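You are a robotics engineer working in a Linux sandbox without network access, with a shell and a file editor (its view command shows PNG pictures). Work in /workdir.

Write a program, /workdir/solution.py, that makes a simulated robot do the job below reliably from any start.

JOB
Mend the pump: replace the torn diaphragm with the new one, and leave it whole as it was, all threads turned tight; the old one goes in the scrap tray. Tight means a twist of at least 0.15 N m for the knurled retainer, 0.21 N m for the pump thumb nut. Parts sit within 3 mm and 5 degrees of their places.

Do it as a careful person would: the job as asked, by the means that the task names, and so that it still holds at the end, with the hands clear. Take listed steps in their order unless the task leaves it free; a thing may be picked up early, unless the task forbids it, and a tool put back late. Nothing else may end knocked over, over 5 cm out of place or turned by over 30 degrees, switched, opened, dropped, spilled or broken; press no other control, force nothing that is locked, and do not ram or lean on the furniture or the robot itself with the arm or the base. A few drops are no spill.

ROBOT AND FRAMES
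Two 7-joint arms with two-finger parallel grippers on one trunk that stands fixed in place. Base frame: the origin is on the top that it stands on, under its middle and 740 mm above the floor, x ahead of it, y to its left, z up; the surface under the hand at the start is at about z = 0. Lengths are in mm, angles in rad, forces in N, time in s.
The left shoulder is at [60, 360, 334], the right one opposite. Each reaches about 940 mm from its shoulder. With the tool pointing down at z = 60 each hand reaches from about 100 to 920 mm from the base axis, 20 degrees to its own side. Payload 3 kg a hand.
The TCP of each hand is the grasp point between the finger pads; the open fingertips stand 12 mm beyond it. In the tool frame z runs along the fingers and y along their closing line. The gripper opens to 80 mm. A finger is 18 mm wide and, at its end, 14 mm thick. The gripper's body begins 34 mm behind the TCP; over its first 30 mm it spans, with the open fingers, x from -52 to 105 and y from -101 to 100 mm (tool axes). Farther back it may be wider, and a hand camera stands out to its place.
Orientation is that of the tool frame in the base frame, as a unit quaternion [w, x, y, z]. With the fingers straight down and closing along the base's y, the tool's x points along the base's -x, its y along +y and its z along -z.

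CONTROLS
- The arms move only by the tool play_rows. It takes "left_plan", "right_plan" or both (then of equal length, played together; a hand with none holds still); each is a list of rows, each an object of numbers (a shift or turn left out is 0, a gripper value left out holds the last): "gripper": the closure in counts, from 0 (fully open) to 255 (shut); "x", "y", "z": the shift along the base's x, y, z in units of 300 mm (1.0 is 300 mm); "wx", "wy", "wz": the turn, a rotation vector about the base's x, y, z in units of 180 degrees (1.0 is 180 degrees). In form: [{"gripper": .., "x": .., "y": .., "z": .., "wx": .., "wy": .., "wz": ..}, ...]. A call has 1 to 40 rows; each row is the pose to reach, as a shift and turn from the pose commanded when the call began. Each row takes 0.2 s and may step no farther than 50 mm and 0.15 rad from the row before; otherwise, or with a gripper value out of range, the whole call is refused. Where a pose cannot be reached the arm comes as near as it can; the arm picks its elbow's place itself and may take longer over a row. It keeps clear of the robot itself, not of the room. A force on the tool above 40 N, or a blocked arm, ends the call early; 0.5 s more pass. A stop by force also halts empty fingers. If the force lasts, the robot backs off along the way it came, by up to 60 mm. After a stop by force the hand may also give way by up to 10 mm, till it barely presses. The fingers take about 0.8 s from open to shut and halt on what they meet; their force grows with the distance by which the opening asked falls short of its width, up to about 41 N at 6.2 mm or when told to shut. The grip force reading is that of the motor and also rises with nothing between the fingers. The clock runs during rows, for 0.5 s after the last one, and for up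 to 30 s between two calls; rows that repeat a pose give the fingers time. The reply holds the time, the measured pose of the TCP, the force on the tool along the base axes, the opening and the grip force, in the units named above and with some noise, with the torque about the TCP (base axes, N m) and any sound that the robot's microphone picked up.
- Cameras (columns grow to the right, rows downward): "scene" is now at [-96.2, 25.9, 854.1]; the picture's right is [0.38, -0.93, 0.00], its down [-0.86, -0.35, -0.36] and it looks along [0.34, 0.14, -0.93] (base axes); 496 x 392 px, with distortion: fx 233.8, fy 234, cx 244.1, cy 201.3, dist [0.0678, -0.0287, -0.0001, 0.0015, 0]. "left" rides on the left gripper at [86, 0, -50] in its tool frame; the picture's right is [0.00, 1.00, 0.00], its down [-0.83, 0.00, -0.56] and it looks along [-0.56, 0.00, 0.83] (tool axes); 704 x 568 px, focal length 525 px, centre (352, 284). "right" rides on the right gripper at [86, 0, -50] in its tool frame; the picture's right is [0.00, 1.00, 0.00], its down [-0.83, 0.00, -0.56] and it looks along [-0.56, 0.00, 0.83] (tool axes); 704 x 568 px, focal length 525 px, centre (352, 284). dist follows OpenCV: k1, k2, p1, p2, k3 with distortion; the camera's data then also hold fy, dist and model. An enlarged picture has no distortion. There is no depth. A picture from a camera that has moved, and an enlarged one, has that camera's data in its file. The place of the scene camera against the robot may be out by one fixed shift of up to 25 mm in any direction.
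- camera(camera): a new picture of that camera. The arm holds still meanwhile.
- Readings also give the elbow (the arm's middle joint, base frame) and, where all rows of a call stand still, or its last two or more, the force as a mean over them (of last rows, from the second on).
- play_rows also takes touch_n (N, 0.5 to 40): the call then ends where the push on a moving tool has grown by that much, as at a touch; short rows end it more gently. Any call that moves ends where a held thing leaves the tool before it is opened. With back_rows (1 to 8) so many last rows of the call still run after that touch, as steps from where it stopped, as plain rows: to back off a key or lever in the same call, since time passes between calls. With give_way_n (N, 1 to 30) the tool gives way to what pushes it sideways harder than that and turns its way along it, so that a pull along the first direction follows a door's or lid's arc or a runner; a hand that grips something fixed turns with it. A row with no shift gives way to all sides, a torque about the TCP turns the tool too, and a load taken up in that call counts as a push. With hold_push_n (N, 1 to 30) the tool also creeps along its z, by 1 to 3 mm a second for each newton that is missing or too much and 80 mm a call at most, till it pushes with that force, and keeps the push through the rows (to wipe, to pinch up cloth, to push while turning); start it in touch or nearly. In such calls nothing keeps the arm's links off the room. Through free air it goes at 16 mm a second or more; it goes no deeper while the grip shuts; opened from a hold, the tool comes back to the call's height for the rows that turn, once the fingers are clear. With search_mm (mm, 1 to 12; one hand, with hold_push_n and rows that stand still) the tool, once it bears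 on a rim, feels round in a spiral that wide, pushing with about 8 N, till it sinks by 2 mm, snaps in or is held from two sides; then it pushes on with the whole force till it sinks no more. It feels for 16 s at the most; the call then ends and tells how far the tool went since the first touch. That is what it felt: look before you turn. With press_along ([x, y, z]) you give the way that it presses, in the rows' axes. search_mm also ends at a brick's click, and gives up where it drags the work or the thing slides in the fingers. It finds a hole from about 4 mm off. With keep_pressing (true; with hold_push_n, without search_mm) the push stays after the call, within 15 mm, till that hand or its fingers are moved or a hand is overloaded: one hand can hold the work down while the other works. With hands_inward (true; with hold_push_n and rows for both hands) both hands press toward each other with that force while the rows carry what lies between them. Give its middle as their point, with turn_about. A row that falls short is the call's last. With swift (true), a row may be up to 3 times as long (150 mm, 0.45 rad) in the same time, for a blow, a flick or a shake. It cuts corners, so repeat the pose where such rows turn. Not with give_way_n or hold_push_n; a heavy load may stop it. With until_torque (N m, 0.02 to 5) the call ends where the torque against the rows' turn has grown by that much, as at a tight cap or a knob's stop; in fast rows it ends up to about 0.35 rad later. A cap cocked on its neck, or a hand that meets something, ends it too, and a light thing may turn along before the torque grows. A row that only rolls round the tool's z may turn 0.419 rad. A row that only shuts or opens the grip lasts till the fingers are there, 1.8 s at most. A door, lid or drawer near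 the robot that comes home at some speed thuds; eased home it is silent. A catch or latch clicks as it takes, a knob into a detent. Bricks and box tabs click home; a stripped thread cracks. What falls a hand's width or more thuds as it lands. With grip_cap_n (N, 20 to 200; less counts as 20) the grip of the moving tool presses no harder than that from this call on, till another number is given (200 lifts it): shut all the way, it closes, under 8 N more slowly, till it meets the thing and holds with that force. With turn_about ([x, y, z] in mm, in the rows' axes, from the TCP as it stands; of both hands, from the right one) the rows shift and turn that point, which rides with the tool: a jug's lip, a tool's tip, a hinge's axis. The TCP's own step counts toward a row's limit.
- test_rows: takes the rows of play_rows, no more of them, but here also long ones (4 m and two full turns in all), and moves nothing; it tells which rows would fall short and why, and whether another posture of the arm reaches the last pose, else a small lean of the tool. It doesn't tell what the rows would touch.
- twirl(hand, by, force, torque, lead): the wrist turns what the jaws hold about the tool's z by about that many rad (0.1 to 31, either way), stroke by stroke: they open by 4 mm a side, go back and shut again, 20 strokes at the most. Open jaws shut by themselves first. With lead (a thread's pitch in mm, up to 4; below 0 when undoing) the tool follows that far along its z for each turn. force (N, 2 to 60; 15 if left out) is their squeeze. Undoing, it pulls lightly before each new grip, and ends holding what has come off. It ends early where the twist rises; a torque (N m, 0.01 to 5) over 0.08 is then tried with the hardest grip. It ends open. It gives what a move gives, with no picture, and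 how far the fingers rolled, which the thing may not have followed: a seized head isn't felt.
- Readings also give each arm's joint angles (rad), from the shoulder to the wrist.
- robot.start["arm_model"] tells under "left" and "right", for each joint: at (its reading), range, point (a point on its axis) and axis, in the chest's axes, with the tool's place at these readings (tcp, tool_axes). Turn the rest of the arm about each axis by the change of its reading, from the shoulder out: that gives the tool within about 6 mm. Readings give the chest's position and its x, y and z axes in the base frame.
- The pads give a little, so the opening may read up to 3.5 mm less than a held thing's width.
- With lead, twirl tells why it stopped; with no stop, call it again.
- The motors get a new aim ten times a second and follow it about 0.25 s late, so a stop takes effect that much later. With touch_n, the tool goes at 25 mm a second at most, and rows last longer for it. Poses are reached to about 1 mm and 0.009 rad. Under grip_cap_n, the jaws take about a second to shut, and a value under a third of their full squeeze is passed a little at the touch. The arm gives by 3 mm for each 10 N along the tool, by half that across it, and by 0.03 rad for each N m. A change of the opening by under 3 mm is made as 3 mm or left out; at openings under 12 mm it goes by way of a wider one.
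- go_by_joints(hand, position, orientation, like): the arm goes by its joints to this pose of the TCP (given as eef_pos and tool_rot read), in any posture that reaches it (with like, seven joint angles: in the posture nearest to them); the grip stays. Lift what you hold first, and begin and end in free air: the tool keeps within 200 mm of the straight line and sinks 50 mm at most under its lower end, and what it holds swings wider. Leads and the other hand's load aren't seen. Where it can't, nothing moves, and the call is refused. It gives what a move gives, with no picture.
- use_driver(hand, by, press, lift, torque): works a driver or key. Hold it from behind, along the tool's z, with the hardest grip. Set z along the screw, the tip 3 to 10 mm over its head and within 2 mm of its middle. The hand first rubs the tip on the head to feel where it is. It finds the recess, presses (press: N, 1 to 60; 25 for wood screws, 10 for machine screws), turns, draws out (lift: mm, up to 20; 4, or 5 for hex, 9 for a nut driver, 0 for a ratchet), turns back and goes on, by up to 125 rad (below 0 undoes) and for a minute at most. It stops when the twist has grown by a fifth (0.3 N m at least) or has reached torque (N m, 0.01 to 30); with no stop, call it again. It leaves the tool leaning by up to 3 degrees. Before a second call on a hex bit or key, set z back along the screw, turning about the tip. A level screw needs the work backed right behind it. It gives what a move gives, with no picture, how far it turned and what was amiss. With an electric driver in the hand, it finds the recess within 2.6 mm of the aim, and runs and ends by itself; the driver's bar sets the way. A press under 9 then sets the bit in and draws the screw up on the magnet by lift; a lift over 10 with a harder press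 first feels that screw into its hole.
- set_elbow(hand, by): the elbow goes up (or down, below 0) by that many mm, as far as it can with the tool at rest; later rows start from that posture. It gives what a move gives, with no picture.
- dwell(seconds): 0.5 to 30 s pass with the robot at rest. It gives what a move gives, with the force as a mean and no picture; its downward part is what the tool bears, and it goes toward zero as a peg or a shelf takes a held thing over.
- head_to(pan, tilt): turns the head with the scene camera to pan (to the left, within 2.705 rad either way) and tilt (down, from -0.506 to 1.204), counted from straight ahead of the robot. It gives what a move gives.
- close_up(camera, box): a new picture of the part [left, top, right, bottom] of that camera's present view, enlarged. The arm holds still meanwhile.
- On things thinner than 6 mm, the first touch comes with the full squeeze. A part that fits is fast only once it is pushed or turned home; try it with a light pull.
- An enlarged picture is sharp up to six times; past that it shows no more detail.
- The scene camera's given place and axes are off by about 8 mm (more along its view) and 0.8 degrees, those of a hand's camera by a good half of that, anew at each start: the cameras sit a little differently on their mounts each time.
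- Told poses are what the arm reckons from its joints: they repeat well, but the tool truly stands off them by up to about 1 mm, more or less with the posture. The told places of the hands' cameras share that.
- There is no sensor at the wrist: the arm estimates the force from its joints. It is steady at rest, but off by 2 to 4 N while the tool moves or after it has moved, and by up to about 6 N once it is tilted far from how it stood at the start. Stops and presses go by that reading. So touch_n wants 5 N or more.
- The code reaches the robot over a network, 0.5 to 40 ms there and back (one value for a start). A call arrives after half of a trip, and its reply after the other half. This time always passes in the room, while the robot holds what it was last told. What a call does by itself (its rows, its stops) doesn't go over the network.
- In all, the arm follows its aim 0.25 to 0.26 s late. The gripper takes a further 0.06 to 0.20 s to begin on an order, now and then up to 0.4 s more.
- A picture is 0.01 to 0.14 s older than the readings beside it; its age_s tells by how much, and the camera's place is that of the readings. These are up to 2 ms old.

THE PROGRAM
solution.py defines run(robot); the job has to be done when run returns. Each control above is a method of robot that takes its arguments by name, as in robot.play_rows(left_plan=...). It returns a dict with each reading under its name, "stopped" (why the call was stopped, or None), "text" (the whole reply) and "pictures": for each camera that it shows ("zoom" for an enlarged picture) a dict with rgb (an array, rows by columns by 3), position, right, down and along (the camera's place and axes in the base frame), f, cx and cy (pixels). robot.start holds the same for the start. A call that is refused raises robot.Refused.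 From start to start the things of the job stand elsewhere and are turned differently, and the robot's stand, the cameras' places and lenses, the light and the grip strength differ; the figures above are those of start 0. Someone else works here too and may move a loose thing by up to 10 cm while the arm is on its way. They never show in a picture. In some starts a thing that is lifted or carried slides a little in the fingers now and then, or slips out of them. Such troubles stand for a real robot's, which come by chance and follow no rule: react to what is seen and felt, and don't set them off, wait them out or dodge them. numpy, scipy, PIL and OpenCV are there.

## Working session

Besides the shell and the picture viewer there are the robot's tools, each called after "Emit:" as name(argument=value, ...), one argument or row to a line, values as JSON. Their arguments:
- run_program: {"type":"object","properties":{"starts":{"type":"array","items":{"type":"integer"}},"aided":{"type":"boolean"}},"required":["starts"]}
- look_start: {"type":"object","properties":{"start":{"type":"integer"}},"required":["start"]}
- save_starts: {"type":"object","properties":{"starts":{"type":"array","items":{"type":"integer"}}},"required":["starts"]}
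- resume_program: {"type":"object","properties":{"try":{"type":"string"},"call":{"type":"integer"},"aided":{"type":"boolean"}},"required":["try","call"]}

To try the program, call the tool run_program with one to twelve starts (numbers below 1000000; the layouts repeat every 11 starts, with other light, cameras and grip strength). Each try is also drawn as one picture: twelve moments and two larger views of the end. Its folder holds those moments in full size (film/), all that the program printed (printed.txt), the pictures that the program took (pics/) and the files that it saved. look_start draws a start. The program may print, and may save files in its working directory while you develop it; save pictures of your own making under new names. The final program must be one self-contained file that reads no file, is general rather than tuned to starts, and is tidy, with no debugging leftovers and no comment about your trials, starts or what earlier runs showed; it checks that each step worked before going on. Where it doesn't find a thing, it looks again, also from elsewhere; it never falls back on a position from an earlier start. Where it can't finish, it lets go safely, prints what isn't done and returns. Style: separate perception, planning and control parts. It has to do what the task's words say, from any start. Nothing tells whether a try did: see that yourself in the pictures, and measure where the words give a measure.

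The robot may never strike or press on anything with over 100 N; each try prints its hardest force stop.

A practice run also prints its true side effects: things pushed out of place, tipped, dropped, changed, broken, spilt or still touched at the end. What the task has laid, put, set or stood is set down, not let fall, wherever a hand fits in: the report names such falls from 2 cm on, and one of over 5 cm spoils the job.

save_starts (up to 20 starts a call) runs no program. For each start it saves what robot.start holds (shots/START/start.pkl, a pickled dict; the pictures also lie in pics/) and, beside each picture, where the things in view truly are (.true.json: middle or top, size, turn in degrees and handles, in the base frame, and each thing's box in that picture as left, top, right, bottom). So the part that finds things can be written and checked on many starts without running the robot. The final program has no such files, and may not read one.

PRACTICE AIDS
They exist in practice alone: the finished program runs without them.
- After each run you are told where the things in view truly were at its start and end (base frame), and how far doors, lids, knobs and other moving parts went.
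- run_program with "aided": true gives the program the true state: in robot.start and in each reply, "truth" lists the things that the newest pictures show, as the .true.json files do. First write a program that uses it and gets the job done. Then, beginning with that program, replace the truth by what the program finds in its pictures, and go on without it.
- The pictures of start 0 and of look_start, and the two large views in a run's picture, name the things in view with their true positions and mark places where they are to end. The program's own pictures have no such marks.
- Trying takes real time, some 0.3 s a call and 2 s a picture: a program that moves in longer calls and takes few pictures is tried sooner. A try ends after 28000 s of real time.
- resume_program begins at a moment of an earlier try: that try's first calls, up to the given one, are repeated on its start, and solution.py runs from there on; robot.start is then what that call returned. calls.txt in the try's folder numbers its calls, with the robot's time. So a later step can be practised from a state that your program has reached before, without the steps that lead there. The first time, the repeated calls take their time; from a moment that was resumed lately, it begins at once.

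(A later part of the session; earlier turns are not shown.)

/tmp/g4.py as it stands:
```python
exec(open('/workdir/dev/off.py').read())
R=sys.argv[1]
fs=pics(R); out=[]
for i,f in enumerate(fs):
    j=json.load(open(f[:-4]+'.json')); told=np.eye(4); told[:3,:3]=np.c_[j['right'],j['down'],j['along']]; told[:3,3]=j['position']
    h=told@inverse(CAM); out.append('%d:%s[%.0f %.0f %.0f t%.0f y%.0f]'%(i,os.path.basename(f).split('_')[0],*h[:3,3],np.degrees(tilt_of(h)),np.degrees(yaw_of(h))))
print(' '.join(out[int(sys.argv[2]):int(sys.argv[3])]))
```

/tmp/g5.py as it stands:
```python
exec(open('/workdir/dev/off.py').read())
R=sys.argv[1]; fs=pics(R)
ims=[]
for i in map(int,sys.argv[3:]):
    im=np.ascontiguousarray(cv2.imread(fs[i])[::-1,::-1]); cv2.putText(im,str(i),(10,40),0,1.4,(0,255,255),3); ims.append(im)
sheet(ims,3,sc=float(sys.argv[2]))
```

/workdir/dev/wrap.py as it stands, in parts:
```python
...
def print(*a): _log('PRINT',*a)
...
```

Emit:
run_program(
  starts=[158,159,160,161,162,163,164,165,166,167,168,169],
)

```text
start 158: the program ran to its end; ended at 1903 s after 1004 calls; force stops 2, the hardest at 40 N; side effects: none; picture: runs/041_start158/film.png
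truly, at the start (base frame, mm): pump body middle [112.0, 191.0, 71.0], turned -150.0 degrees; new diaphragm middle [182.0, 499.0, 22.0], turned -94.0 degrees; chamber plate middle [151.0, 214.0, 90.0], turned -150.0 degrees; valve plate middle [151.0, 214.0, 102.0], turned -150.0 degrees; head gasket middle [151.0, 214.0, 109.0], turned -150.0 degrees; pump head middle [146.0, 223.0, 121.0], turned -150.0 degrees; pump thumb nut middle [189.0, 236.0, 139.0], turned -150.0 degrees; pump thumb nut middle [113.0, 192.0, 139.0], turned -150.0 degrees; pump scrap top [184.0, -112.0, 4.0], turned -73.0 degrees; pump leaflet middle [488.0, 170.0, 133.0], turned -90.0 degrees
truly, at the end (base frame, mm): pump body middle [93.0, 194.0, 71.0], turned -156.0 degrees; new diaphragm middle [134.0, 212.0, 80.0], turned -20.0 degrees; chamber plate middle [134.0, 213.0, 90.0], turned -157.0 degrees; valve plate middle [134.0, 212.0, 102.0], turned -157.0 degrees; head gasket middle [134.0, 213.0, 109.0], turned -157.0 degrees; pump head middle [130.0, 222.0, 121.0], turned -157.0 degrees; knurled retainer middle [134.0, 213.0, 88.0], turned 42.0 degrees; pump thumb nut middle [174.0, 231.0, 139.0], turned -176.0 degrees; pump thumb nut middle [94.0, 195.0, 139.0], turned -89.0 degrees; torn diaphragm middle [187.0, -103.0, 6.0], turned -151.0 degrees; teal t-shirt middle [353.0, -387.0, 36.0], its own corners (two of the hem, then the upper outer ends) [[357.0, -467.0, 5.0], [349.0, -394.0, 5.0], [451.0, -338.0, 5.0], [276.0, -442.0, 5.0]], the middle of its top edge [376.0, -303.0, 9.0], 20% lying open; soft goods tote middle [362.0, -390.0, 45.0], turned -90.0 degrees
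Trouble: the right arm did not get there: stopped in row 3 (right hand): the force on the tool passed its limit at 40 N (the readings are from after the stop); the commanded pose is now the measured one.
Trouble: the retainer slipped out of the fingers.
Trouble: the retainer is held askew.
Trouble: the chamber plate slipped out of the fingers.
Trouble: the chamber plate has shifted in the fingers.
Trouble: the thumb nut is not as expected.
Trouble: the right arm did not get there: stopped in row 5 (right hand): the force on the tool passed its limit at 40 N (the readings are from after the stop); the commanded pose is now the measured one.
Trouble: the right arm did not get there: out of reach.
Trouble: the right arm did not get there: out of reach.
The pump is mended.

start 159: the program ran to its end; ended at 1366 s after 658 calls; force stops 0; side effects: none; picture: runs/041_start159/film.png
truly, at the start (base frame, mm): pump body middle [161.0, 175.0, 71.0], turned -106.0 degrees; new diaphragm middle [232.0, 508.0, 22.0], turned -86.0 degrees; chamber plate middle [174.0, 218.0, 90.0], turned -106.0 degrees; valve plate middle [174.0, 218.0, 102.0], turned -106.0 degrees; head gasket middle [174.0, 218.0, 109.0], turned -106.0 degrees; pump head middle [164.0, 221.0, 121.0], turned -106.0 degrees; pump thumb nut middle [186.0, 260.0, 139.0], turned -106.0 degrees; pump thumb nut middle [161.0, 176.0, 139.0], turned -106.0 degrees; pump scrap top [144.0, -67.0, 4.0], turned -100.0 degrees; pump leaflet middle [443.0, 268.0, 133.0], turned -84.0 degrees; spares board middle [194.0, 546.0, 14.0], turned -86.0 degrees; red hose plug middle [316.0, 742.0, 15.0], turned 0.0 degrees; yellow hose plug middle [282.0, 742.0, 15.0], turned -178.0 degrees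; red hose plug middle [354.0, 742.0, 15.0], turned -180.0 degrees
truly, at the end (base frame, mm): pump body middle [159.0, 175.0, 71.0], turned -106.0 degrees; new diaphragm middle [172.0, 218.0, 80.0], turned -153.0 degrees; chamber plate middle [172.0, 218.0, 90.0], turned -107.0 degrees; valve plate middle [172.0, 218.0, 102.0], turned -107.0 degrees; head gasket middle [172.0, 218.0, 109.0], turned -107.0 degrees; pump head middle [162.0, 221.0, 121.0], turned -107.0 degrees; knurled retainer middle [171.0, 218.0, 88.0], turned -41.0 degrees; pump thumb nut middle [184.0, 260.0, 139.0], turned -120.0 degrees; pump thumb nut middle [159.0, 176.0, 139.0], turned -40.0 degrees; torn diaphragm middle [146.0, -55.0, 6.0], turned 172.0 degrees; pump scrap top [144.0, -67.0, 4.0], turned -100.0 degrees; teal t-shirt middle [353.0, -337.0, 36.0], its own corners (two of the hem, then the upper outer ends) [[357.0, -417.0, 5.0], [349.0, -344.0, 5.0], [451.0, -288.0, 5.0], [276.0, -392.0, 5.0]], the middle of its top edge [376.0, -253.0, 9.0], 20% lying open; soft goods tote middle [362.0, -340.0, 45.0], turned -90.0 degrees; red hose plug middle [316.0, 742.0, 15.0], turned 0.0 degrees; red hose plug middle [354.0, 742.0, 15.0], turned -180.0 degrees; blue hose plug middle [388.0, 742.0, 15.0], turned -177.0 degrees
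The pump is mended.

start 160: the program ran to its end; ended at 1324 s after 643 calls; force stops 0; side effects: none; picture: runs/041_start160/film.png
truly, at the start (base frame, mm): pump body middle [206.0, 155.0, 71.0], turned -52.0 degrees; new diaphragm middle [210.0, 470.0, 22.0], turned -110.0 degrees; chamber plate middle [178.0, 190.0, 90.0], turned -52.0 degrees; valve plate middle [178.0, 190.0, 102.0], turned -52.0 degrees; head gasket middle [178.0, 190.0, 109.0], turned -52.0 degrees; pump head middle [170.0, 184.0, 121.0], turned -52.0 degrees; pump thumb nut middle [151.0, 224.0, 139.0], turned -52.0 degrees; pump thumb nut middle [205.0, 155.0, 139.0], turned -52.0 degrees; pump scrap top [140.0, -116.0, 4.0], turned -93.0 degrees; pump leaflet middle [485.0, 187.0, 133.0], turned -86.0 degrees; blue hose plug middle [388.0, 692.0, 15.0], turned -177.0 degrees; blue hose plug middle [426.0, 692.0, 15.0], turned -179.0 degrees; red hose plug middle [354.0, 692.0, 15.0], turned -180.0 degrees; green hose plug middle [460.0, 692.0, 15.0], turned -179.0 degrees; green hose plug middle [498.0, 692.0, 15.0], turned 0.0 degrees; spares board middle [190.0, 520.0, 14.0], turned -110.0 degrees
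truly, at the end (base frame, mm): pump body middle [208.0, 155.0, 71.0], turned -51.0 degrees; new diaphragm middle [180.0, 190.0, 80.0], turned 63.0 degrees; chamber plate middle [179.0, 191.0, 90.0], turned -52.0 degrees; valve plate middle [179.0, 191.0, 102.0], turned -51.0 degrees; head gasket middle [179.0, 191.0, 109.0], turned -51.0 degrees; pump head middle [172.0, 185.0, 121.0], turned -52.0 degrees; knurled retainer middle [179.0, 191.0, 88.0], turned 1.0 degrees; pump thumb nut middle [152.0, 225.0, 139.0], turned -62.0 degrees; pump thumb nut middle [207.0, 156.0, 139.0], turned 15.0 degrees; torn diaphragm middle [143.0, -103.0, 6.0], turned 170.0 degrees; pump scrap top [139.0, -113.0, 4.0], turned -93.0 degrees; teal t-shirt middle [353.0, -387.0, 36.0], its own corners (two of the hem, then the upper outer ends) [[357.0, -467.0, 5.0], [349.0, -394.0, 5.0], [451.0, -338.0, 5.0], [276.0, -442.0, 5.0]], the middle of its top edge [376.0, -303.0, 9.0], 20% lying open; soft goods tote middle [362.0, -390.0, 45.0], turned -90.0 degrees; red hose plug middle [354.0, 692.0, 15.0], turned -180.0 degrees; blue hose plug middle [388.0, 692.0, 15.0], turned -177.0 degrees; blue hose plug middle [426.0, 692.0, 15.0], turned -179.0 degrees
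The pump is mended.

start 161: the program ran to its end; ended at 1330 s after 629 calls; force stops 0; side effects: none; picture: runs/041_start161/film.png
truly, at the start (base frame, mm): pump body middle [147.0, 150.0, 71.0], turned -99.0 degrees; chamber plate middle [154.0, 195.0, 90.0], turned -99.0 degrees; head gasket middle [154.0, 195.0, 109.0], turned -99.0 degrees; pump head middle [144.0, 196.0, 121.0], turned -99.0 degrees; pump thumb nut middle [160.0, 238.0, 139.0], turned -99.0 degrees; pump thumb nut middle [147.0, 151.0, 139.0], turned -99.0 degrees; pump scrap top [155.0, -106.0, 4.0], turned -70.0 degrees; pump leaflet middle [505.0, 159.0, 133.0], turned -84.0 degrees; blue hose plug middle [426.0, 692.0, 15.0], turned -179.0 degrees; blue hose plug middle [388.0, 692.0, 15.0], turned -177.0 degrees; green hose plug middle [460.0, 692.0, 15.0], turned -179.0 degrees; red hose plug middle [354.0, 692.0, 15.0], turned -180.0 degrees; green hose plug middle [498.0, 692.0, 15.0], turned 0.0 degrees; red hose plug middle [316.0, 692.0, 15.0], turned 0.0 degrees; yellow hose plug middle [282.0, 692.0, 15.0], turned -178.0 degrees; yellow hose plug middle [244.0, 692.0, 15.0], turned -179.0 degrees
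truly, at the end (base frame, mm): pump body middle [146.0, 150.0, 71.0], turned -99.0 degrees; new diaphragm middle [154.0, 195.0, 80.0], turned 111.0 degrees; chamber plate middle [154.0, 195.0, 90.0], turned -100.0 degrees; valve plate middle [154.0, 195.0, 102.0], turned -100.0 degrees; head gasket middle [154.0, 195.0, 109.0], turned -100.0 degrees; pump head middle [144.0, 196.0, 121.0], turned -100.0 degrees; pump thumb nut middle [161.0, 238.0, 139.0], turned -126.0 degrees; pump thumb nut middle [147.0, 151.0, 139.0], turned -31.0 degrees; torn diaphragm middle [157.0, -94.0, 6.0], turned -145.0 degrees; pump scrap top [155.0, -106.0, 4.0], turned -70.0 degrees; teal t-shirt middle [353.0, -387.0, 36.0], its own corners (two of the hem, then the upper outer ends) [[357.0, -466.0, 5.0], [349.0, -394.0, 5.0], [451.0, -338.0, 5.0], [276.0, -442.0, 5.0]], the middle of its top edge [376.0, -303.0, 9.0], 20% lying open; soft goods tote middle [362.0, -390.0, 45.0], turned -90.0 degrees; red hose plug middle [316.0, 692.0, 15.0], turned 0.0 degrees; red hose plug middle [354.0, 692.0, 15.0], turned -180.0 degrees; yellow hose plug middle [282.0, 692.0, 15.0], turned -178.0 degrees; blue hose plug middle [388.0, 692.0, 15.0], turned -177.0 degrees
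The pump is mended.

start 162: the program ran to its end; ended at 1485 s after 705 calls; force stops 0; side effects: none; picture: runs/041_start162/film.png
truly, at the start (base frame, mm): pump body middle [235.0, 79.0, 71.0], turned -83.0 degrees; new diaphragm middle [208.0, 511.0, 22.0], turned -66.0 degrees; chamber plate middle [229.0, 124.0, 90.0], turned -83.0 degrees; head gasket middle [229.0, 124.0, 109.0], turned -83.0 degrees; pump head middle [219.0, 122.0, 121.0], turned -83.0 degrees; pump thumb nut middle [224.0, 167.0, 139.0], turned -83.0 degrees; pump thumb nut middle [235.0, 80.0, 139.0], turned -83.0 degrees; pump scrap top [127.0, -140.0, 4.0], turned -90.0 degrees; pump leaflet middle [498.0, 214.0, 133.0], turned -78.0 degrees
truly, at the end (base frame, mm): pump body middle [233.0, 75.0, 71.0], turned -84.0 degrees; new diaphragm middle [228.0, 119.0, 80.0], turned -117.0 degrees; chamber plate middle [228.0, 119.0, 90.0], turned -84.0 degrees; valve plate middle [228.0, 119.0, 103.0], turned -84.0 degrees; head gasket middle [228.0, 119.0, 109.0], turned -84.0 degrees; pump head middle [218.0, 118.0, 121.0], turned -84.0 degrees; pump thumb nut middle [223.0, 163.0, 139.0], turned -160.0 degrees; pump thumb nut middle [233.0, 76.0, 140.0], turned 44.0 degrees; torn diaphragm middle [130.0, -133.0, 6.0], turned -161.0 degrees; pump scrap top [127.0, -140.0, 4.0], turned -90.0 degrees; teal t-shirt middle [353.0, -387.0, 36.0], its own corners (two of the hem, then the upper outer ends) [[357.0, -466.0, 5.0], [349.0, -394.0, 5.0], [451.0, -338.0, 5.0], [276.0, -442.0, 5.0]], the middle of its top edge [376.0, -303.0, 9.0], 20% lying open; soft goods tote middle [362.0, -390.0, 45.0], turned -90.0 degrees; red hose plug middle [316.0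, 692.0, 15.0], turned 0.0 degrees; red hose plug middle [354.0, 692.0, 15.0], turned -180.0 degrees; yellow hose plug middle [282.0, 692.0, 15.0], turned -178.0 degrees; blue hose plug middle [388.0, 692.0, 15.0], turned -177.0 degrees
Trouble: the thumb nut slipped out of the fingers.
Trouble: the thumb nut may not stand upright yet.
Trouble: the chamber plate slipped out of the fingers.
The pump is mended.

start 163: the program ran to its end; ended at 1353 s after 660 calls; force stops 0; side effects: none; picture: runs/041_start163/film.png
truly, at the start (base frame, mm): pump body middle [187.0, 120.0, 71.0], turned -120.0 degrees; new diaphragm middle [221.0, 490.0, 22.0], turned -97.0 degrees; chamber plate middle [210.0, 159.0, 90.0], turned -120.0 degrees; valve plate middle [210.0, 159.0, 102.0], turned -120.0 degrees; head gasket middle [210.0, 159.0, 109.0], turned -120.0 degrees; pump head middle [201.0, 164.0, 121.0], turned -120.0 degrees; pump thumb nut middle [232.0, 197.0, 139.0], turned -120.0 degrees; pump thumb nut middle [188.0, 120.0, 139.0], turned -120.0 degrees; pump scrap top [151.0, -109.0, 4.0], turned -106.0 degrees; pump leaflet middle [498.0, 192.0, 133.0], turned -87.0 degrees; blue hose plug middle [426.0, 692.0, 15.0], turned -179.0 degrees; green hose plug middle [460.0, 692.0, 15.0], turned -179.0 degrees; blue hose plug middle [388.0, 692.0, 15.0], turned -177.0 degrees; green hose plug middle [498.0, 692.0, 15.0], turned 0.0 degrees
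truly, at the end (base frame, mm): pump body middle [187.0, 119.0, 71.0], turned -120.0 degrees; new diaphragm middle [209.0, 158.0, 80.0], turned 37.0 degrees; chamber plate middle [209.0, 158.0, 90.0], turned -120.0 degrees; valve plate middle [210.0, 159.0, 102.0], turned -120.0 degrees; head gasket middle [210.0, 158.0, 109.0], turned -120.0 degrees; pump head middle [201.0, 163.0, 121.0], turned -120.0 degrees; pump thumb nut middle [232.0, 197.0, 139.0], turned -173.0 degrees; pump thumb nut middle [188.0, 120.0, 139.0], turned -53.0 degrees; torn diaphragm middle [154.0, -100.0, 6.0], turned -168.0 degrees; pump scrap top [151.0, -109.0, 4.0], turned -106.0 degrees; teal t-shirt middle [353.0, -387.0, 36.0], its own corners (two of the hem, then the upper outer ends) [[357.0, -466.0, 5.0], [349.0, -394.0, 5.0], [451.0, -338.0, 5.0], [276.0, -442.0, 5.0]], the middle of its top edge [376.0, -303.0, 9.0], 20% lying open; soft goods tote middle [362.0, -390.0, 45.0], turned -90.0 degrees; red hose plug middle [316.0, 692.0, 15.0], turned 0.0 degrees; red hose plug middle [354.0, 692.0, 15.0], turned -180.0 degrees; yellow hose plug middle [282.0, 692.0, 15.0], turned -178.0 degrees; blue hose plug middle [388.0, 692.0, 15.0], turned -177.0 degrees
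Trouble: the retainer slipped out of the fingers.
The pump is mended.

start 164: the program ran to its end; ended at 1379 s after 650 calls; force stops 0; side effects: none; picture: runs/041_start164/film.png
truly, at the start (base frame, mm): pump body middle [207.0, 282.0, 71.0], turned -95.0 degrees; new diaphragm middle [159.0, 479.0, 22.0], turned -108.0 degrees; chamber plate middle [211.0, 327.0, 90.0], turned -95.0 degrees; valve plate middle [211.0, 327.0, 102.0], turned -95.0 degrees; head gasket middle [211.0, 327.0, 109.0], turned -95.0 degrees; pump head middle [201.0, 328.0, 121.0], turned -95.0 degrees; pump thumb nut middle [215.0, 371.0, 139.0], turned -95.0 degrees; pump thumb nut middle [207.0, 283.0, 139.0], turned -95.0 degrees; pump scrap top [153.0, -134.0, 4.0], turned -98.0 degrees; pump leaflet middle [457.0, 220.0, 133.0], turned -93.0 degrees; yellow hose plug middle [244.0, 692.0, 15.0], turned -179.0 degrees; yellow hose middle [262.0, 783.0, 11.0]; yellow hose plug middle [282.0, 692.0, 15.0], turned -178.0 degrees; red hose plug middle [316.0, 692.0, 15.0], turned 0.0 degrees; red hose middle [335.0, 784.0, 11.0]
truly, at the end (base frame, mm): pump body middle [207.0, 280.0, 71.0], turned -95.0 degrees; new diaphragm middle [210.0, 324.0, 80.0], turned 143.0 degrees; chamber plate middle [211.0, 324.0, 90.0], turned -96.0 degrees; valve plate middle [211.0, 324.0, 102.0], turned -95.0 degrees; head gasket middle [211.0, 324.0, 109.0], turned -95.0 degrees; pump head middle [201.0, 325.0, 121.0], turned -95.0 degrees; pump thumb nut middle [215.0, 368.0, 139.0], turned -155.0 degrees; pump thumb nut middle [207.0, 281.0, 139.0], turned -45.0 degrees; teal t-shirt middle [353.0, -387.0, 36.0], its own corners (two of the hem, then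 the upper outer ends) [[357.0, -466.0, 5.0], [349.0, -394.0, 5.0], [451.0, -338.0, 5.0], [276.0, -442.0, 5.0]], the middle of its top edge [376.0, -303.0, 9.0], 20% lying open; soft goods tote middle [362.0, -390.0, 45.0], turned -90.0 degrees; blue hose plug middle [388.0, 692.0, 15.0], turned -177.0 degrees; blue hose plug middle [426.0, 692.0, 15.0], turned -179.0 degrees; green hose plug middle [460.0, 692.0, 15.0], turned -179.0 degrees; sensor hose board middle [362.0, 766.0, 4.0], turned -90.0 degrees; red hose middle [335.0, 784.0, 11.0]; green hose plug middle [498.0, 692.0, 15.0], turned 0.0 degrees
Trouble: the thumb nut slipped out of the fingers.
The pump is mended.

start 165: the program ran to its end; ended at 1379 s after 665 calls; force stops 0; side effects: none; picture: runs/041_start165/film.png
truly, at the start (base frame, mm): pump body middle [163.0, 174.0, 71.0], turned -131.0 degrees; new diaphragm middle [223.0, 505.0, 22.0], turned -86.0 degrees; chamber plate middle [192.0, 208.0, 90.0], turned -131.0 degrees; valve plate middle [192.0, 208.0, 102.0], turned -131.0 degrees; head gasket middle [192.0, 208.0, 109.0], turned -131.0 degrees; pump head middle [185.0, 214.0, 121.0], turned -131.0 degrees; pump thumb nut middle [221.0, 241.0, 139.0], turned -131.0 degrees; pump thumb nut middle [163.0, 175.0, 139.0], turned -131.0 degrees; pump scrap top [162.0, -61.0, 4.0], turned -120.0 degrees; pump leaflet middle [444.0, 209.0, 133.0], turned -76.0 degrees; blue hose plug middle [388.0, 742.0, 15.0], turned -177.0 degrees; red hose plug middle [354.0, 742.0, 15.0], turned -180.0 degrees; blue hose plug middle [426.0, 742.0, 15.0], turned -179.0 degrees; green hose plug middle [460.0, 742.0, 15.0], turned -179.0 degrees; green hose plug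 middle [498.0, 742.0, 15.0], turned 0.0 degrees; spares board middle [186.0, 543.0, 14.0], turned -86.0 degrees
truly, at the end (base frame, mm): pump body middle [161.0, 174.0, 71.0], turned -131.0 degrees; new diaphragm middle [190.0, 207.0, 80.0], turned 46.0 degrees; chamber plate middle [191.0, 208.0, 90.0], turned -132.0 degrees; valve plate middle [191.0, 208.0, 102.0], turned -132.0 degrees; head gasket middle [191.0, 208.0, 109.0], turned -132.0 degrees; pump head middle [183.0, 214.0, 121.0], turned -132.0 degrees; pump thumb nut middle [220.0, 241.0, 139.0], turned 174.0 degrees; pump thumb nut middle [162.0, 175.0, 139.0], turned -59.0 degrees; torn diaphragm middle [166.0, -52.0, 6.0], turned 171.0 degrees; pump scrap top [162.0, -61.0, 4.0], turned -120.0 degrees; teal t-shirt middle [353.0, -337.0, 36.0], its own corners (two of the hem, then the upper outer ends) [[357.0, -417.0, 5.0], [349.0, -344.0, 5.0], [451.0, -288.0, 5.0], [276.0, -392.0, 5.0]], the middle of its top edge [376.0, -253.0, 9.0], 20% lying open; soft goods tote middle [362.0, -340.0, 45.0], turned -90.0 degrees; red hose plug middle [354.0, 742.0, 15.0], turned -180.0 degrees; blue hose plug middle [388.0, 742.0, 15.0], turned -177.0 degrees; blue hose plug middle [426.0, 742.0, 15.0], turned -179.0 degrees; spares board middle [185.0, 543.0, 14.0], turned -86.0 degrees
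Trouble: the fingers shut to 18 mm, not 26 mm.
Trouble: the chamber plate slipped out of the fingers.
The pump is mended.

start 166: the program ran to its end; ended at 1334 s after 633 calls; force stops 0; side effects: none; picture: runs/041_start166/film.png
truly, at the start (base frame, mm): pump body middle [144.0, 142.0, 71.0], turned -76.0 degrees; chamber plate middle [133.0, 185.0, 90.0], turned -76.0 degrees; valve plate middle [133.0, 185.0, 102.0], turned -76.0 degrees; head gasket middle [133.0, 185.0, 109.0], turned -76.0 degrees; pump head middle [124.0, 183.0, 121.0], turned -76.0 degrees; pump thumb nut middle [123.0, 228.0, 139.0], turned -76.0 degrees; pump thumb nut middle [144.0, 143.0, 139.0], turned -76.0 degrees; pump scrap top [182.0, -117.0, 4.0], turned -102.0 degrees; pump leaflet middle [479.0, 218.0, 133.0], turned -80.0 degrees; blue hose plug middle [426.0, 692.0, 15.0], turned -179.0 degrees; green hose plug middle [460.0, 692.0, 15.0], turned -179.0 degrees; blue hose plug middle [388.0, 692.0, 15.0], turned -177.0 degrees; green hose plug middle [498.0, 692.0, 15.0], turned 0.0 degrees; red hose plug middle [354.0, 692.0, 15.0], turned -180.0 degrees; sensor hose board middle [362.0, 765.0, 4.0], turned -90.0 degrees; green hose middle [479.0, 783.0, 11.0]
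truly, at the end (base frame, mm): pump body middle [143.0, 140.0, 71.0], turned -77.0 degrees; new diaphragm middle [133.0, 183.0, 80.0], turned 92.0 degrees; chamber plate middle [133.0, 183.0, 90.0], turned -77.0 degrees; valve plate middle [133.0, 183.0, 102.0], turned -78.0 degrees; head gasket middle [133.0, 183.0, 109.0], turned -78.0 degrees; pump head middle [123.0, 181.0, 121.0], turned -77.0 degrees; knurled retainer middle [133.0, 184.0, 88.0], turned -9.0 degrees; pump thumb nut middle [123.0, 227.0, 139.0], turned -149.0 degrees; pump thumb nut middle [143.0, 141.0, 140.0], turned 2.0 degrees; torn diaphragm middle [185.0, -108.0, 6.0], turned -151.0 degrees; pump scrap top [182.0, -117.0, 4.0], turned -102.0 degrees; teal t-shirt middle [353.0, -387.0, 36.0], its own corners (two of the hem, then the upper outer ends) [[357.0, -467.0, 5.0], [349.0, -394.0, 5.0], [451.0, -338.0, 5.0], [276.0, -442.0, 5.0]], the middle of its top edge [376.0, -303.0, 9.0], 20% lying open; soft goods tote middle [362.0, -390.0, 45.0], turned -90.0 degrees; red hose plug middle [354.0, 692.0, 15.0], turned -180.0 degrees; blue hose plug middle [388.0, 692.0, 15.0], turned -177.0 degrees; blue hose plug middle [426.0, 692.0, 15.0], turned -179.0 degrees
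The pump is mended.

start 167: the program ran to its end; ended at 2534 s after 1370 calls; force stops 2, the hardest at 40 N; side effects: none; picture: runs/041_start167/film.png
truly, at the start (base frame, mm): pump body middle [176.0, 100.0, 71.0], turned -60.0 degrees; new diaphragm middle [217.0, 489.0, 22.0], turned -105.0 degrees; chamber plate middle [154.0, 139.0, 90.0], turned -60.0 degrees; head gasket middle [154.0, 139.0, 109.0], turned -60.0 degrees; pump head middle [145.0, 134.0, 121.0], turned -60.0 degrees; pump thumb nut middle [132.0, 177.0, 139.0], turned -60.0 degrees; pump thumb nut middle [175.0, 101.0, 139.0], turned -60.0 degrees; pump scrap top [136.0, -129.0, 4.0], turned -119.0 degrees; pump leaflet middle [480.0, 223.0, 133.0], turned -79.0 degrees
truly, at the end (base frame, mm): 
Trouble: the retainer slipped out of the fingers.
Trouble: the retainer slipped out of the fingers.
Trouble: the retainer may not stand upright yet.
Trouble: the retainer may not stand upright yet.
Trouble: the retainer did not meet its thread.
Trouble: the retainer did not meet its thread.
Trouble: the retainer did not meet its thread.
Trouble: the right arm did not change its posture: stopped (right hand): the arm was blocked (hand on something outside); the commanded pose is now the measured one.
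Trouble: the right arm did not change its posture: stopped (right hand): the arm was blocked (hand on something outside); the commanded pose is now the measured one.
Trouble: the retainer does not get tight.
Trouble: the right arm did not change its posture: stopped (right hand): the force on the tool passed its limit at 40 N (the readings are from after the stop); the commanded pose is now the measured one.
Trouble: the right arm did not change its posture: stopped (right hand): the force on the tool passed its limit at 40 N (the readings are from after the stop); the commanded pose is now the measured one.
Trouble: the retainer slipped out of the fingers.
Trouble: the retainer did not meet its thread.
Trouble: the retainer did not meet its thread.
Trouble: the retainer did not meet its thread.
Trouble: the retainer did not meet its thread.
Trouble: the retainer did not meet its thread.
Trouble: the retainer did not meet its thread.
Trouble: the retainer did not meet its thread.
Giving up: that went wrong too often.  Not done: fit the retainer; fit the chamber plate; fit the valve plate; fit the head gasket; fit the pump head; fit the thumb nut; fit the thumb nut; check the twist of the thumb nut; check the twist of the thumb nut; see that the tray is in its place; put the pump back in its place.

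start 168: the program ran to its end; ended at 1256 s after 599 calls; force stops 0; side effects: none; picture: runs/041_start168/film.png
truly, at the start (base frame, mm): pump body middle [226.0, 144.0, 71.0], turned -47.0 degrees; new diaphragm middle [234.0, 503.0, 22.0], turned -76.0 degrees; chamber plate middle [195.0, 177.0, 90.0], turned -47.0 degrees; valve plate middle [195.0, 177.0, 102.0], turned -47.0 degrees; head gasket middle [195.0, 177.0, 109.0], turned -47.0 degrees; pump head middle [188.0, 170.0, 121.0], turned -47.0 degrees; pump thumb nut middle [165.0, 209.0, 139.0], turned -47.0 degrees; pump thumb nut middle [225.0, 145.0, 139.0], turned -47.0 degrees; pump scrap top [129.0, -132.0, 4.0], turned -97.0 degrees; pump leaflet middle [505.0, 194.0, 133.0], turned -94.0 degrees; green hose plug middle [460.0, 692.0, 15.0], turned -179.0 degrees; green hose plug middle [498.0, 692.0, 15.0], turned 0.0 degrees; blue hose plug middle [426.0, 692.0, 15.0], turned -179.0 degrees; blue hose plug middle [388.0, 692.0, 15.0], turned -177.0 degrees
truly, at the end (base frame, mm): pump body middle [226.0, 145.0, 71.0], turned -47.0 degrees; new diaphragm middle [194.0, 177.0, 80.0], turned 98.0 degrees; chamber plate middle [195.0, 177.0, 90.0], turned -47.0 degrees; valve plate middle [194.0, 177.0, 102.0], turned -47.0 degrees; head gasket middle [194.0, 177.0, 109.0], turned -47.0 degrees; pump head middle [187.0, 170.0, 121.0], turned -47.0 degrees; pump thumb nut middle [164.0, 209.0, 139.0], turned -76.0 degrees; pump thumb nut middle [225.0, 145.0, 139.0], turned 20.0 degrees; torn diaphragm middle [129.0, -123.0, 6.0], turned -167.0 degrees; pump scrap top [129.0, -132.0, 4.0], turned -97.0 degrees; teal t-shirt middle [353.0, -387.0, 36.0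], its own corners (two of the hem, then the upper outer ends) [[357.0, -467.0, 5.0], [349.0, -394.0, 5.0], [451.0, -338.0, 5.0], [276.0, -442.0, 5.0]], the middle of its top edge [376.0, -303.0, 9.0], 20% lying open; soft goods tote middle [362.0, -390.0, 45.0], turned -90.0 degrees; blue hose plug middle [426.0, 692.0, 15.0], turned -179.0 degrees; green hose plug middle [460.0, 692.0, 15.0], turned -179.0 degrees; spares board middle [191.0, 533.0, 14.0], turned -76.0 degrees; sensor hose board middle [362.0, 765.0, 4.0], turned -90.0 degrees
The pump is mended.

start 169: the program ran to its end; ended at 1380 s after 634 calls; force stops 0; side effects: none; picture: runs/041_start169/film.png
truly, at the start (base frame, mm): pump body middle [112.0, 191.0, 71.0], turned -150.0 degrees; new diaphragm middle [182.0, 499.0, 22.0], turned -94.0 degrees; chamber plate middle [151.0, 214.0, 90.0], turned -150.0 degrees; valve plate middle [151.0, 214.0, 102.0], turned -150.0 degrees; head gasket middle [151.0, 214.0, 109.0], turned -150.0 degrees; pump head middle [146.0, 223.0, 121.0], turned -150.0 degrees; pump thumb nut middle [189.0, 236.0, 139.0], turned -150.0 degrees; pump thumb nut middle [113.0, 192.0, 139.0], turned -150.0 degrees; pump scrap top [184.0, -112.0, 4.0], turned -73.0 degrees; pump leaflet middle [488.0, 170.0, 133.0], turned -90.0 degrees
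truly, at the end (base frame, mm): pump body middle [112.0, 192.0, 71.0], turned -149.0 degrees; new diaphragm middle [151.0, 215.0, 80.0], turned 80.0 degrees; chamber plate middle [151.0, 215.0, 90.0], turned -150.0 degrees; valve plate middle [151.0, 215.0, 102.0], turned -150.0 degrees; head gasket middle [151.0, 215.0, 109.0], turned -150.0 degrees; pump head middle [145.0, 223.0, 121.0], turned -150.0 degrees; pump thumb nut middle [188.0, 237.0, 139.0], turned -168.0 degrees; pump thumb nut middle [113.0, 192.0, 139.0], turned -82.0 degrees; torn diaphragm middle [189.0, -103.0, 6.0], turned -151.0 degrees; teal t-shirt middle [353.0, -387.0, 36.0], its own corners (two of the hem, then the upper outer ends) [[357.0, -467.0, 5.0], [349.0, -394.0, 5.0], [451.0, -338.0, 5.0], [276.0, -442.0, 5.0]], the middle of its top edge [376.0, -303.0, 9.0], 20% lying open; soft goods tote middle [362.0, -390.0, 45.0], turned -90.0 degrees; red hose plug middle [316.0, 692.0, 15.0], turned 0.0 degrees; red hose plug middle [354.0, 692.0, 15.0], turned -180.0 degrees; blue hose plug middle [388.0, 692.0, 15.0], turned -177.0 degrees; blue hose plug middle [426.0, 692.0, 15.0], turned -179.0 degrees; green hose plug middle [460.0, 692.0, 15.0], turned -179.0 degrees
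The pump is mended.
```

```bash
cd /workdir; python3 /tmp/g4.py 041_start167 20 200
```

```text
20:223[256 33 179 t0 y-7] 21:271[256 33 180 t0 y-8] 22:278[180 -129 355 t34 y-180] 23:281[298 33 355 t34 y-180] 24:285[274 72 301 t34 y-117] 25:289[297 -5 297 t6 y-42] 26:294[198 44 298 t5 y169] 27:300[256 93 289 t34 y-90] 28:305[311 34 286 t6 y-15] 29:311[202 34 285 t5 y-164] 30:329[255 33 180 t0 y-7] 31:333[181 -128 356 t34 y-180] 32:337[298 49 355 t34 y180] 33:343[274 88 289 t34 y-115] 34:348[299 11 285 t5 y-41] 35:354[199 59 285 t6 y170] 36:378[255 33 179 t0 y-8] 37:382[182 -128 355 t34 y180] 38:385[614 -231 358 t26 y-103] 39:389[587 -173 213 t6 y120] 40:392[560 -236 214 t6 y-166] 41:396[617 -179 217 t34 y-92] 42:418[255 33 179 t0 y-8] 43:422[181 -128 356 t34 y180] 44:425[617 -226 358 t26 y-103] 45:428[615 -271 214 t6 y-91] 46:432[587 -163 213 t5 y121] 47:436[561 -227 213 t6 y-165] 48:451[497 -70 95 t0 y-90] 49:455[255 33 166 t0 y-15] 50:464[192 -92 172 t21 y-154] 51:469[193 -92 172 t20 y-154] 52:480[330 609 330 t0 y45] 53:488[227 565 97 t1 y50] 54:490[259 526 75 t2 y63] 55:492[259 526 75 t2 y17] 56:494[228 501 52 t4 y40] 57:515[366 -163 102 t4 y-23] 58:530[362 -161 105 t0 y-90] 59:547[255 32 165 t0 y-15] 60:552[499 -69 95 t0 y-90] 61:593[497 -70 95 t0 y-90] 62:601[255 33 180 t0 y-8] 63:608[498 -69 95 t0 y-90] 64:649[497 -70 95 t0 y-90] 65:657[255 33 180 t0 y-8] 66:664[498 -69 96 t0 y-90] 67:708[497 -69 96 t0 y-90] 68:714[256 33 179 t0 y-8] 69:721[498 -69 95 t0 y-90] 70:789[497 -70 96 t0 y-90] 71:800[255 33 180 t0 y-7] 72:804[181 -129 356 t34 y180] 73:807[451 -69 356 t34 y180] 74:811[516 -123 213 t6 y-72] 75:814[451 -100 213 t6 y-146] 76:817[530 -97 217 t34 y139] 77:918[256 33 179 t0 y-6] 78:922[256 33 179 t0 y-8] 79:1005[497 -69 95 t0 y-90] 80:1016[255 34 180 t0 y-8] 81:1021[181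 -128 356 t34 y-180] 82:1025[451 -68 356 t34 y180] 83:1030[515 -122 214 t6 y-72] 84:1034[450 -99 213 t5 y-146] 85:1038[531 -95 217 t34 y139] 86:1056[256 33 180 t0 y-6] 87:1060[181 -128 356 t34 y-180] 88:1063[450 -69 356 t34 y180] 89:1067[515 -122 213 t6 y-72] 90:1070[449 -100 213 t6 y-146] 91:1073[530 -97 217 t34 y139] 92:1116[497 -69 96 t0 y-90] 93:1124[255 34 180 t0 y-8] 94:1131[498 -70 96 t0 y-90] 95:1174[496 -70 96 t0 y-90] 96:1182[256 34 179 t0 y-6] 97:1189[498 -69 96 t0 y-90] 98:1232[498 -70 96 t0 y-90] 99:1239[256 34 180 t0 y-6] 100:1244[499 -69 96 t0 y-90] 101:1285[497 -69 96 t0 y-90] 102:1293[255 34 180 t0 y-7] 103:1300[499 -70 96 t0 y-90] 104:1343[497 -70 95 t0 y-90] 105:1350[255 34 180 t0 y-7] 106:1357[498 -69 95 t0 y-90] 107:1375[497 -69 94 t0 y-90] 108:1384[255 33 179 t0 y-8] 109:1391[498 -70 95 t0 y-90] 110:1435[497 -70 96 t0 y-90]
```

View /workdir/runs/041_start167/film.png

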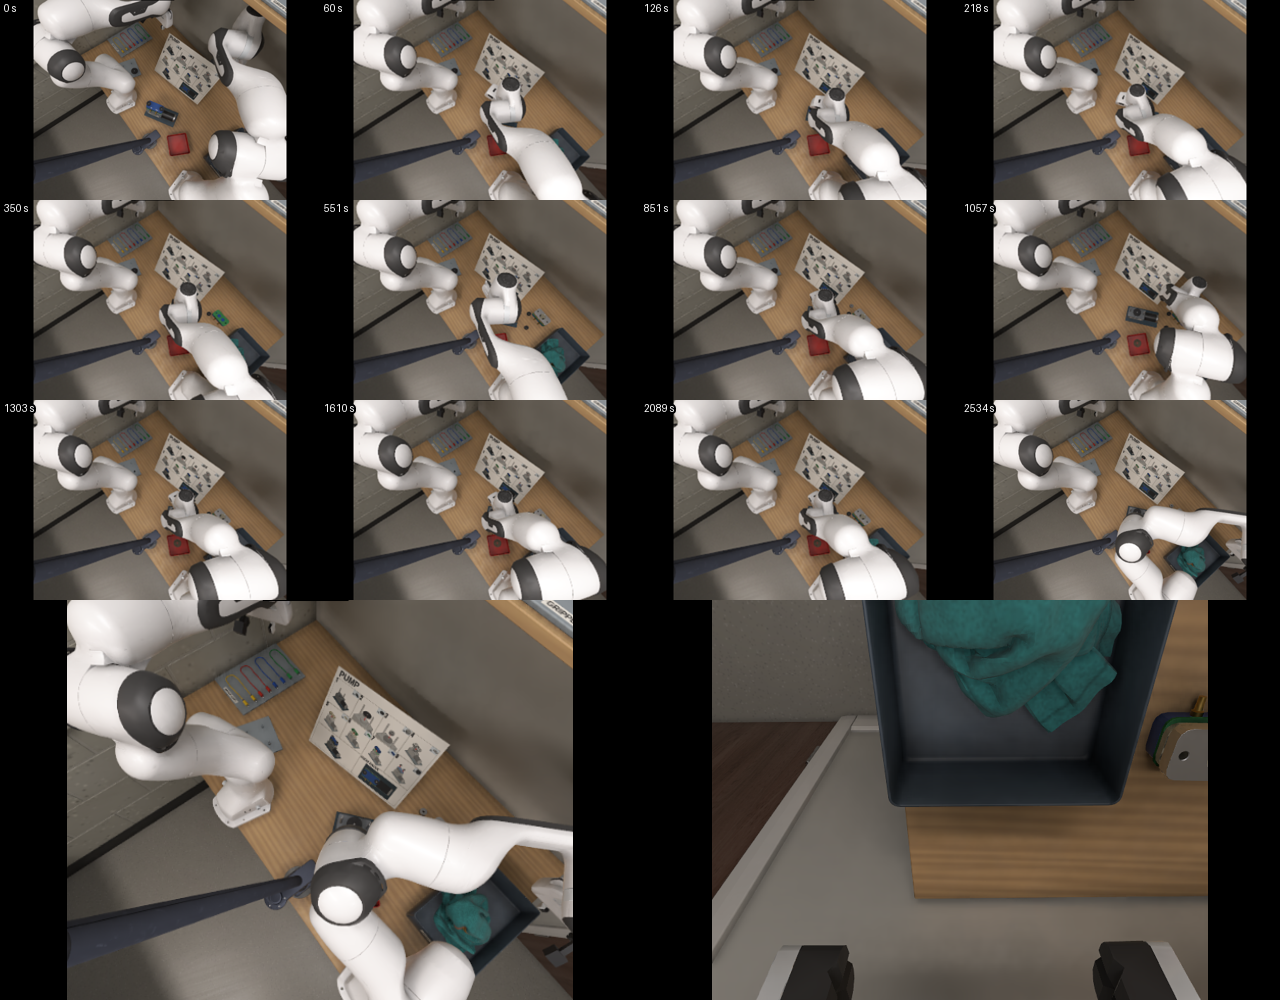

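```bash
cd /workdir; python3 /tmp/g5.py 041_start167 0.6 49 59 60 62 77 78; cp /tmp/a.png /tmp/c.png; python3 - <<'E'
L=[l.split() for l in open('/workdir/runs/041_start167/calls.txt')]
n=1;out=[]
for l in L:
    if l[3]=='camera': n+=1
    if 59<=n<=62 or 77<=n<=79: out.append('%s:%s%s'%(l[0],l[1],l[3][0] if l[3]!='camera' else '[C%d]'%n))
print(' '.join(out))
print([ (l[0],l[1]) for l in L if l[3].startswith('go_')])
E
ls runs/041_start167; cat runs/041_start167/pics/$(ls runs/041_start167/pics | grep json | sed -n 30p)
```

```text
495:990.5[C59] 496:990.9t 497:995.7p 498:996.4p 499:997.5p 500:997.6[C60] 501:999.0p 502:1002.5p 503:1004.1p 504:1007.3p 505:1007.4t 506:1012.1p 507:1012.8p 508:1013.8p 509:1016.2p 510:1017.0p 511:1020.3p 512:1021.2p 513:1022.6p 514:1023.3p 515:1024.3p 516:1024.3t 517:1028.5p 518:1029.4p 519:1031.6p 520:1032.3p 521:1035.7p 522:1036.9p 523:1037.7p 524:1039.0p 525:1039.8p 526:1040.7p 527:1040.8t 528:1044.9p 529:1045.8p 530:1048.4p 531:1050.3p 532:1052.1t 533:1056.8p 534:1057.8p 535:1059.3p 536:1061.6p 537:1062.8p 538:1064.5p 539:1064.5[C61] 540:1065.9p 541:1066.0t 542:1068.1p 543:1069.0s 544:1069.0t 545:1073.3p 546:1074.2s 547:1074.2[C62] 548:1075.7s 549:1075.8t 550:1080.5p 551:1081.5p 552:1082.6s 553:1083.7p 855:1666.1[C77] 856:1666.7t 857:1667.7p 858:1668.8p 859:1668.8[C78] 860:1670.5p 861:1674.1p 862:1677.9p 863:1681.9p 864:1686.1p 865:1690.3p 866:1694.3p 867:1698.5p 868:1702.5p 869:1706.4p 870:1710.5p 871:1714.3p 872:1718.3p 873:1722.2p 874:1726.3p 875:1730.1p 876:1734.2p 877:1738.2p 878:1742.1p 879:1746.2p 880:1750.2p 881:1754.1p 882:1758.0p 883:1762.0p 884:1766.4p 885:1767.2p 886:1769.1p 887:1769.1t 888:1770.7p 889:1771.6p 890:1773.8p 891:1774.5p 892:1777.9p 893:1779.3p 894:1780.0p 895:1781.4p 896:1782.1p 897:1783.1p 898:1783.1t 899:1787.4p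 900:1788.3p 901:1790.0p 902:1790.8p 903:1794.1p 904:1795.3p 905:1796.0p 906:1797.4p 907:1798.1p 908:1799.1p 909:1799.1t 910:1803.3p 911:1804.2p 912:1806.8p 913:1807.5p 914:1810.8p 915:1811.6p 916:1813.0p 917:1814.2p 918:1815.2p 919:1815.2t 920:1819.7p 921:1820.6p 922:1822.3p 923:1823.1p 924:1826.4p 925:1828.1p 926:1828.8p 927:1830.2p 928:1830.9p 929:1831.8p 930:1831.9t 931:1835.2p 932:1836.5g 933:1838.2t 934:1841.4p 935:1842.9p 936:1845.0p 937:1845.8p 938:1846.9p 939:1848.7p 940:1848.7[C79] 941:1850.1p 942:1850.1t 943:1852.1p 944:1852.1t 945:1854.2p 946:1855.9g 947:1857.6s 948:1857.7t 949:1861.4p 950:1862.3s
[('435', '898.0'), ('436', '900.6'), ('449', '915.5'), ('450', '917.1'), ('451', '918.5'), ('452', '920.0'), ('453', '921.5'), ('659', '1257.6'), ('722', '1356.7'), ('736', '1375.8'), ('932', '1836.5'), ('946', '1855.9')]
calls.txt
film
film.png
pics
printed.txt
solution.py
{"position": [341.6, 24.9, 229.1], "right": [-0.0999, -0.995, -0.0027], "down": [-0.8213, 0.0809, 0.5648], "along": [-0.5618, 0.0585, -0.8252], "f": 525.3, "cx": 352.0, "cy": 284.0, "age_s": 0.046}
```

View /tmp/c.png

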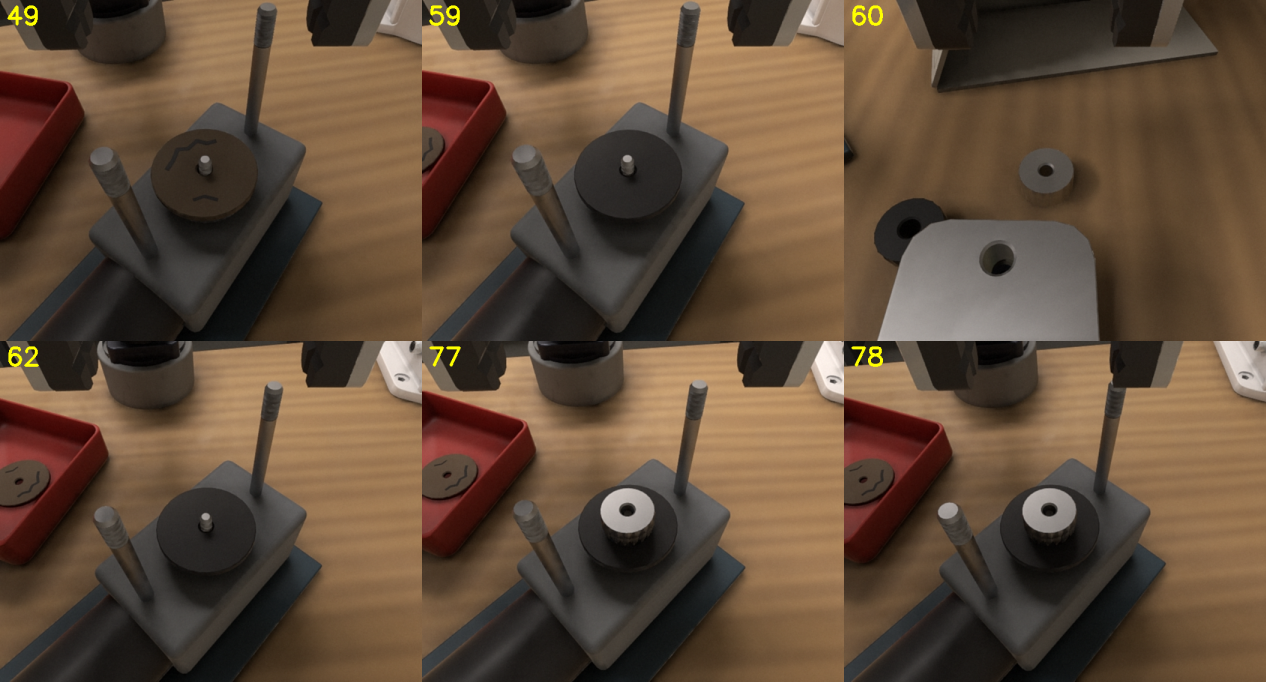

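```bash
cd /workdir; python3 /tmp/g5.py 041_start167 0.6 20 21 25 34 40 46; cp /tmp/a.png /tmp/c.png; for f in $(grep -lE "FALLEN (retainer|thumb nut)" runs/*/log.txt); do r=$(grep -E "FALLEN retainer" $f | tail -1 | sed 's/.*tint//' | cut -c1-70); [ -n "$r" ] && echo "$f $r | last step $(grep STEP $f | tail -1 | awk '{print $3}') | notmeet $(grep -c 'PRINT.*retainer did not meet' $f) notgo $(grep -c 'PRINT.*retainer does not' $f)"; done
```

```text
runs/034_start77/log.txt  1.00 [([396.0, -111.0, 48.0], -112.0, 124)] | last step 7 | notmeet 0 notgo 0
runs/034_start81/log.txt  0.91 [([533.0, -176.0, 7.0], -38.0, 0)] | last step 9 | notmeet 0 notgo 0
runs/034_start82/log.txt  0.88 [([424.0, -20.0, 7.0], -64.0, 0)] | last step 15 | notmeet 0 notgo 0
runs/034_start83/log.txt  1.00 [([85.0, -146.0, 18.0], 87.0, 90)] | last step 7 | notmeet 0 notgo 0
runs/034_start84/log.txt  1.00 [([404.0, -177.0, 56.0], -9.0, 0)] | last step 15 | notmeet 0 notgo 0
runs/034_start86/log.txt  0.87 [([278.0, -61.0, 7.0], -27.0, 0)] | last step 15 | notmeet 0 notgo 0
runs/035_start88/log.txt  0.93 [([552.0, -150.0, 7.0], 106.0, 0)] | last step 20 | notmeet 0 notgo 0
runs/035_start90/log.txt  0.91 [([487.0, -76.0, 7.0], -73.0, 0)] | last step 20 | notmeet 0 notgo 0
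runs/035_start98/log.txt  0.85 [([306.0, -55.0, 7.0], -54.0, 0)] | last step 16 | notmeet 0 notgo 0
runs/037_start112/log.txt  0.87 [([448.0, -76.0, 7.0], -58.0, 0)] | last step 20 | notmeet 0 notgo 0
runs/037_start117/log.txt  0.77 [([358.0, -93.0, 7.0], -147.0, 0)] | last step 16 | notmeet 0 notgo 0
runs/037_start118/log.txt  0.85 [([503.0, -146.0, 7.0], -50.0, 0)] | last step 20 | notmeet 0 notgo 0
runs/037_start120/log.txt  0.90 [([392.0, -150.0, 7.0], -51.0, 0)] | last step 20 | notmeet 0 notgo 0
runs/037_start121/log.txt  1.00 [([467.0, -72.0, 40.0], -33.0, 0)] | last step 11 | notmeet 0 notgo 0
runs/038_start126/log.txt  1.00 [([210.0, 97.0, 21.0], 105.0, 90)] | last step 7 | notmeet 0 notgo 0
runs/038_start128/log.txt  1.00 [([413.0, -130.0, 40.0], -57.0, 0)] | last step 10 | notmeet 0 notgo 0
runs/038_start130/log.txt  1.00 [([396.0, -119.0, 40.0], -48.0, 0)] | last step 10 | notmeet 0 notgo 0
runs/038_start132/log.txt  0.59 [([208.0, 14.0, 14.0], 113.0, 90)] | last step 7 | notmeet 0 notgo 0
runs/038_start133/log.txt  1.00 [([412.0, -172.0, 40.0], -56.0, 0)] | last step 10 | notmeet 0 notgo 0
runs/038_start134/log.txt  0.90 [([225.0, -84.0, 7.0], -60.0, 180)] | last step 10 | notmeet 0 notgo 0
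runs/038_start145/log.txt  1.00 [([273.0, -79.0, 15.0], -56.0, 0)] | last step 10 | notmeet 0 notgo 0
```

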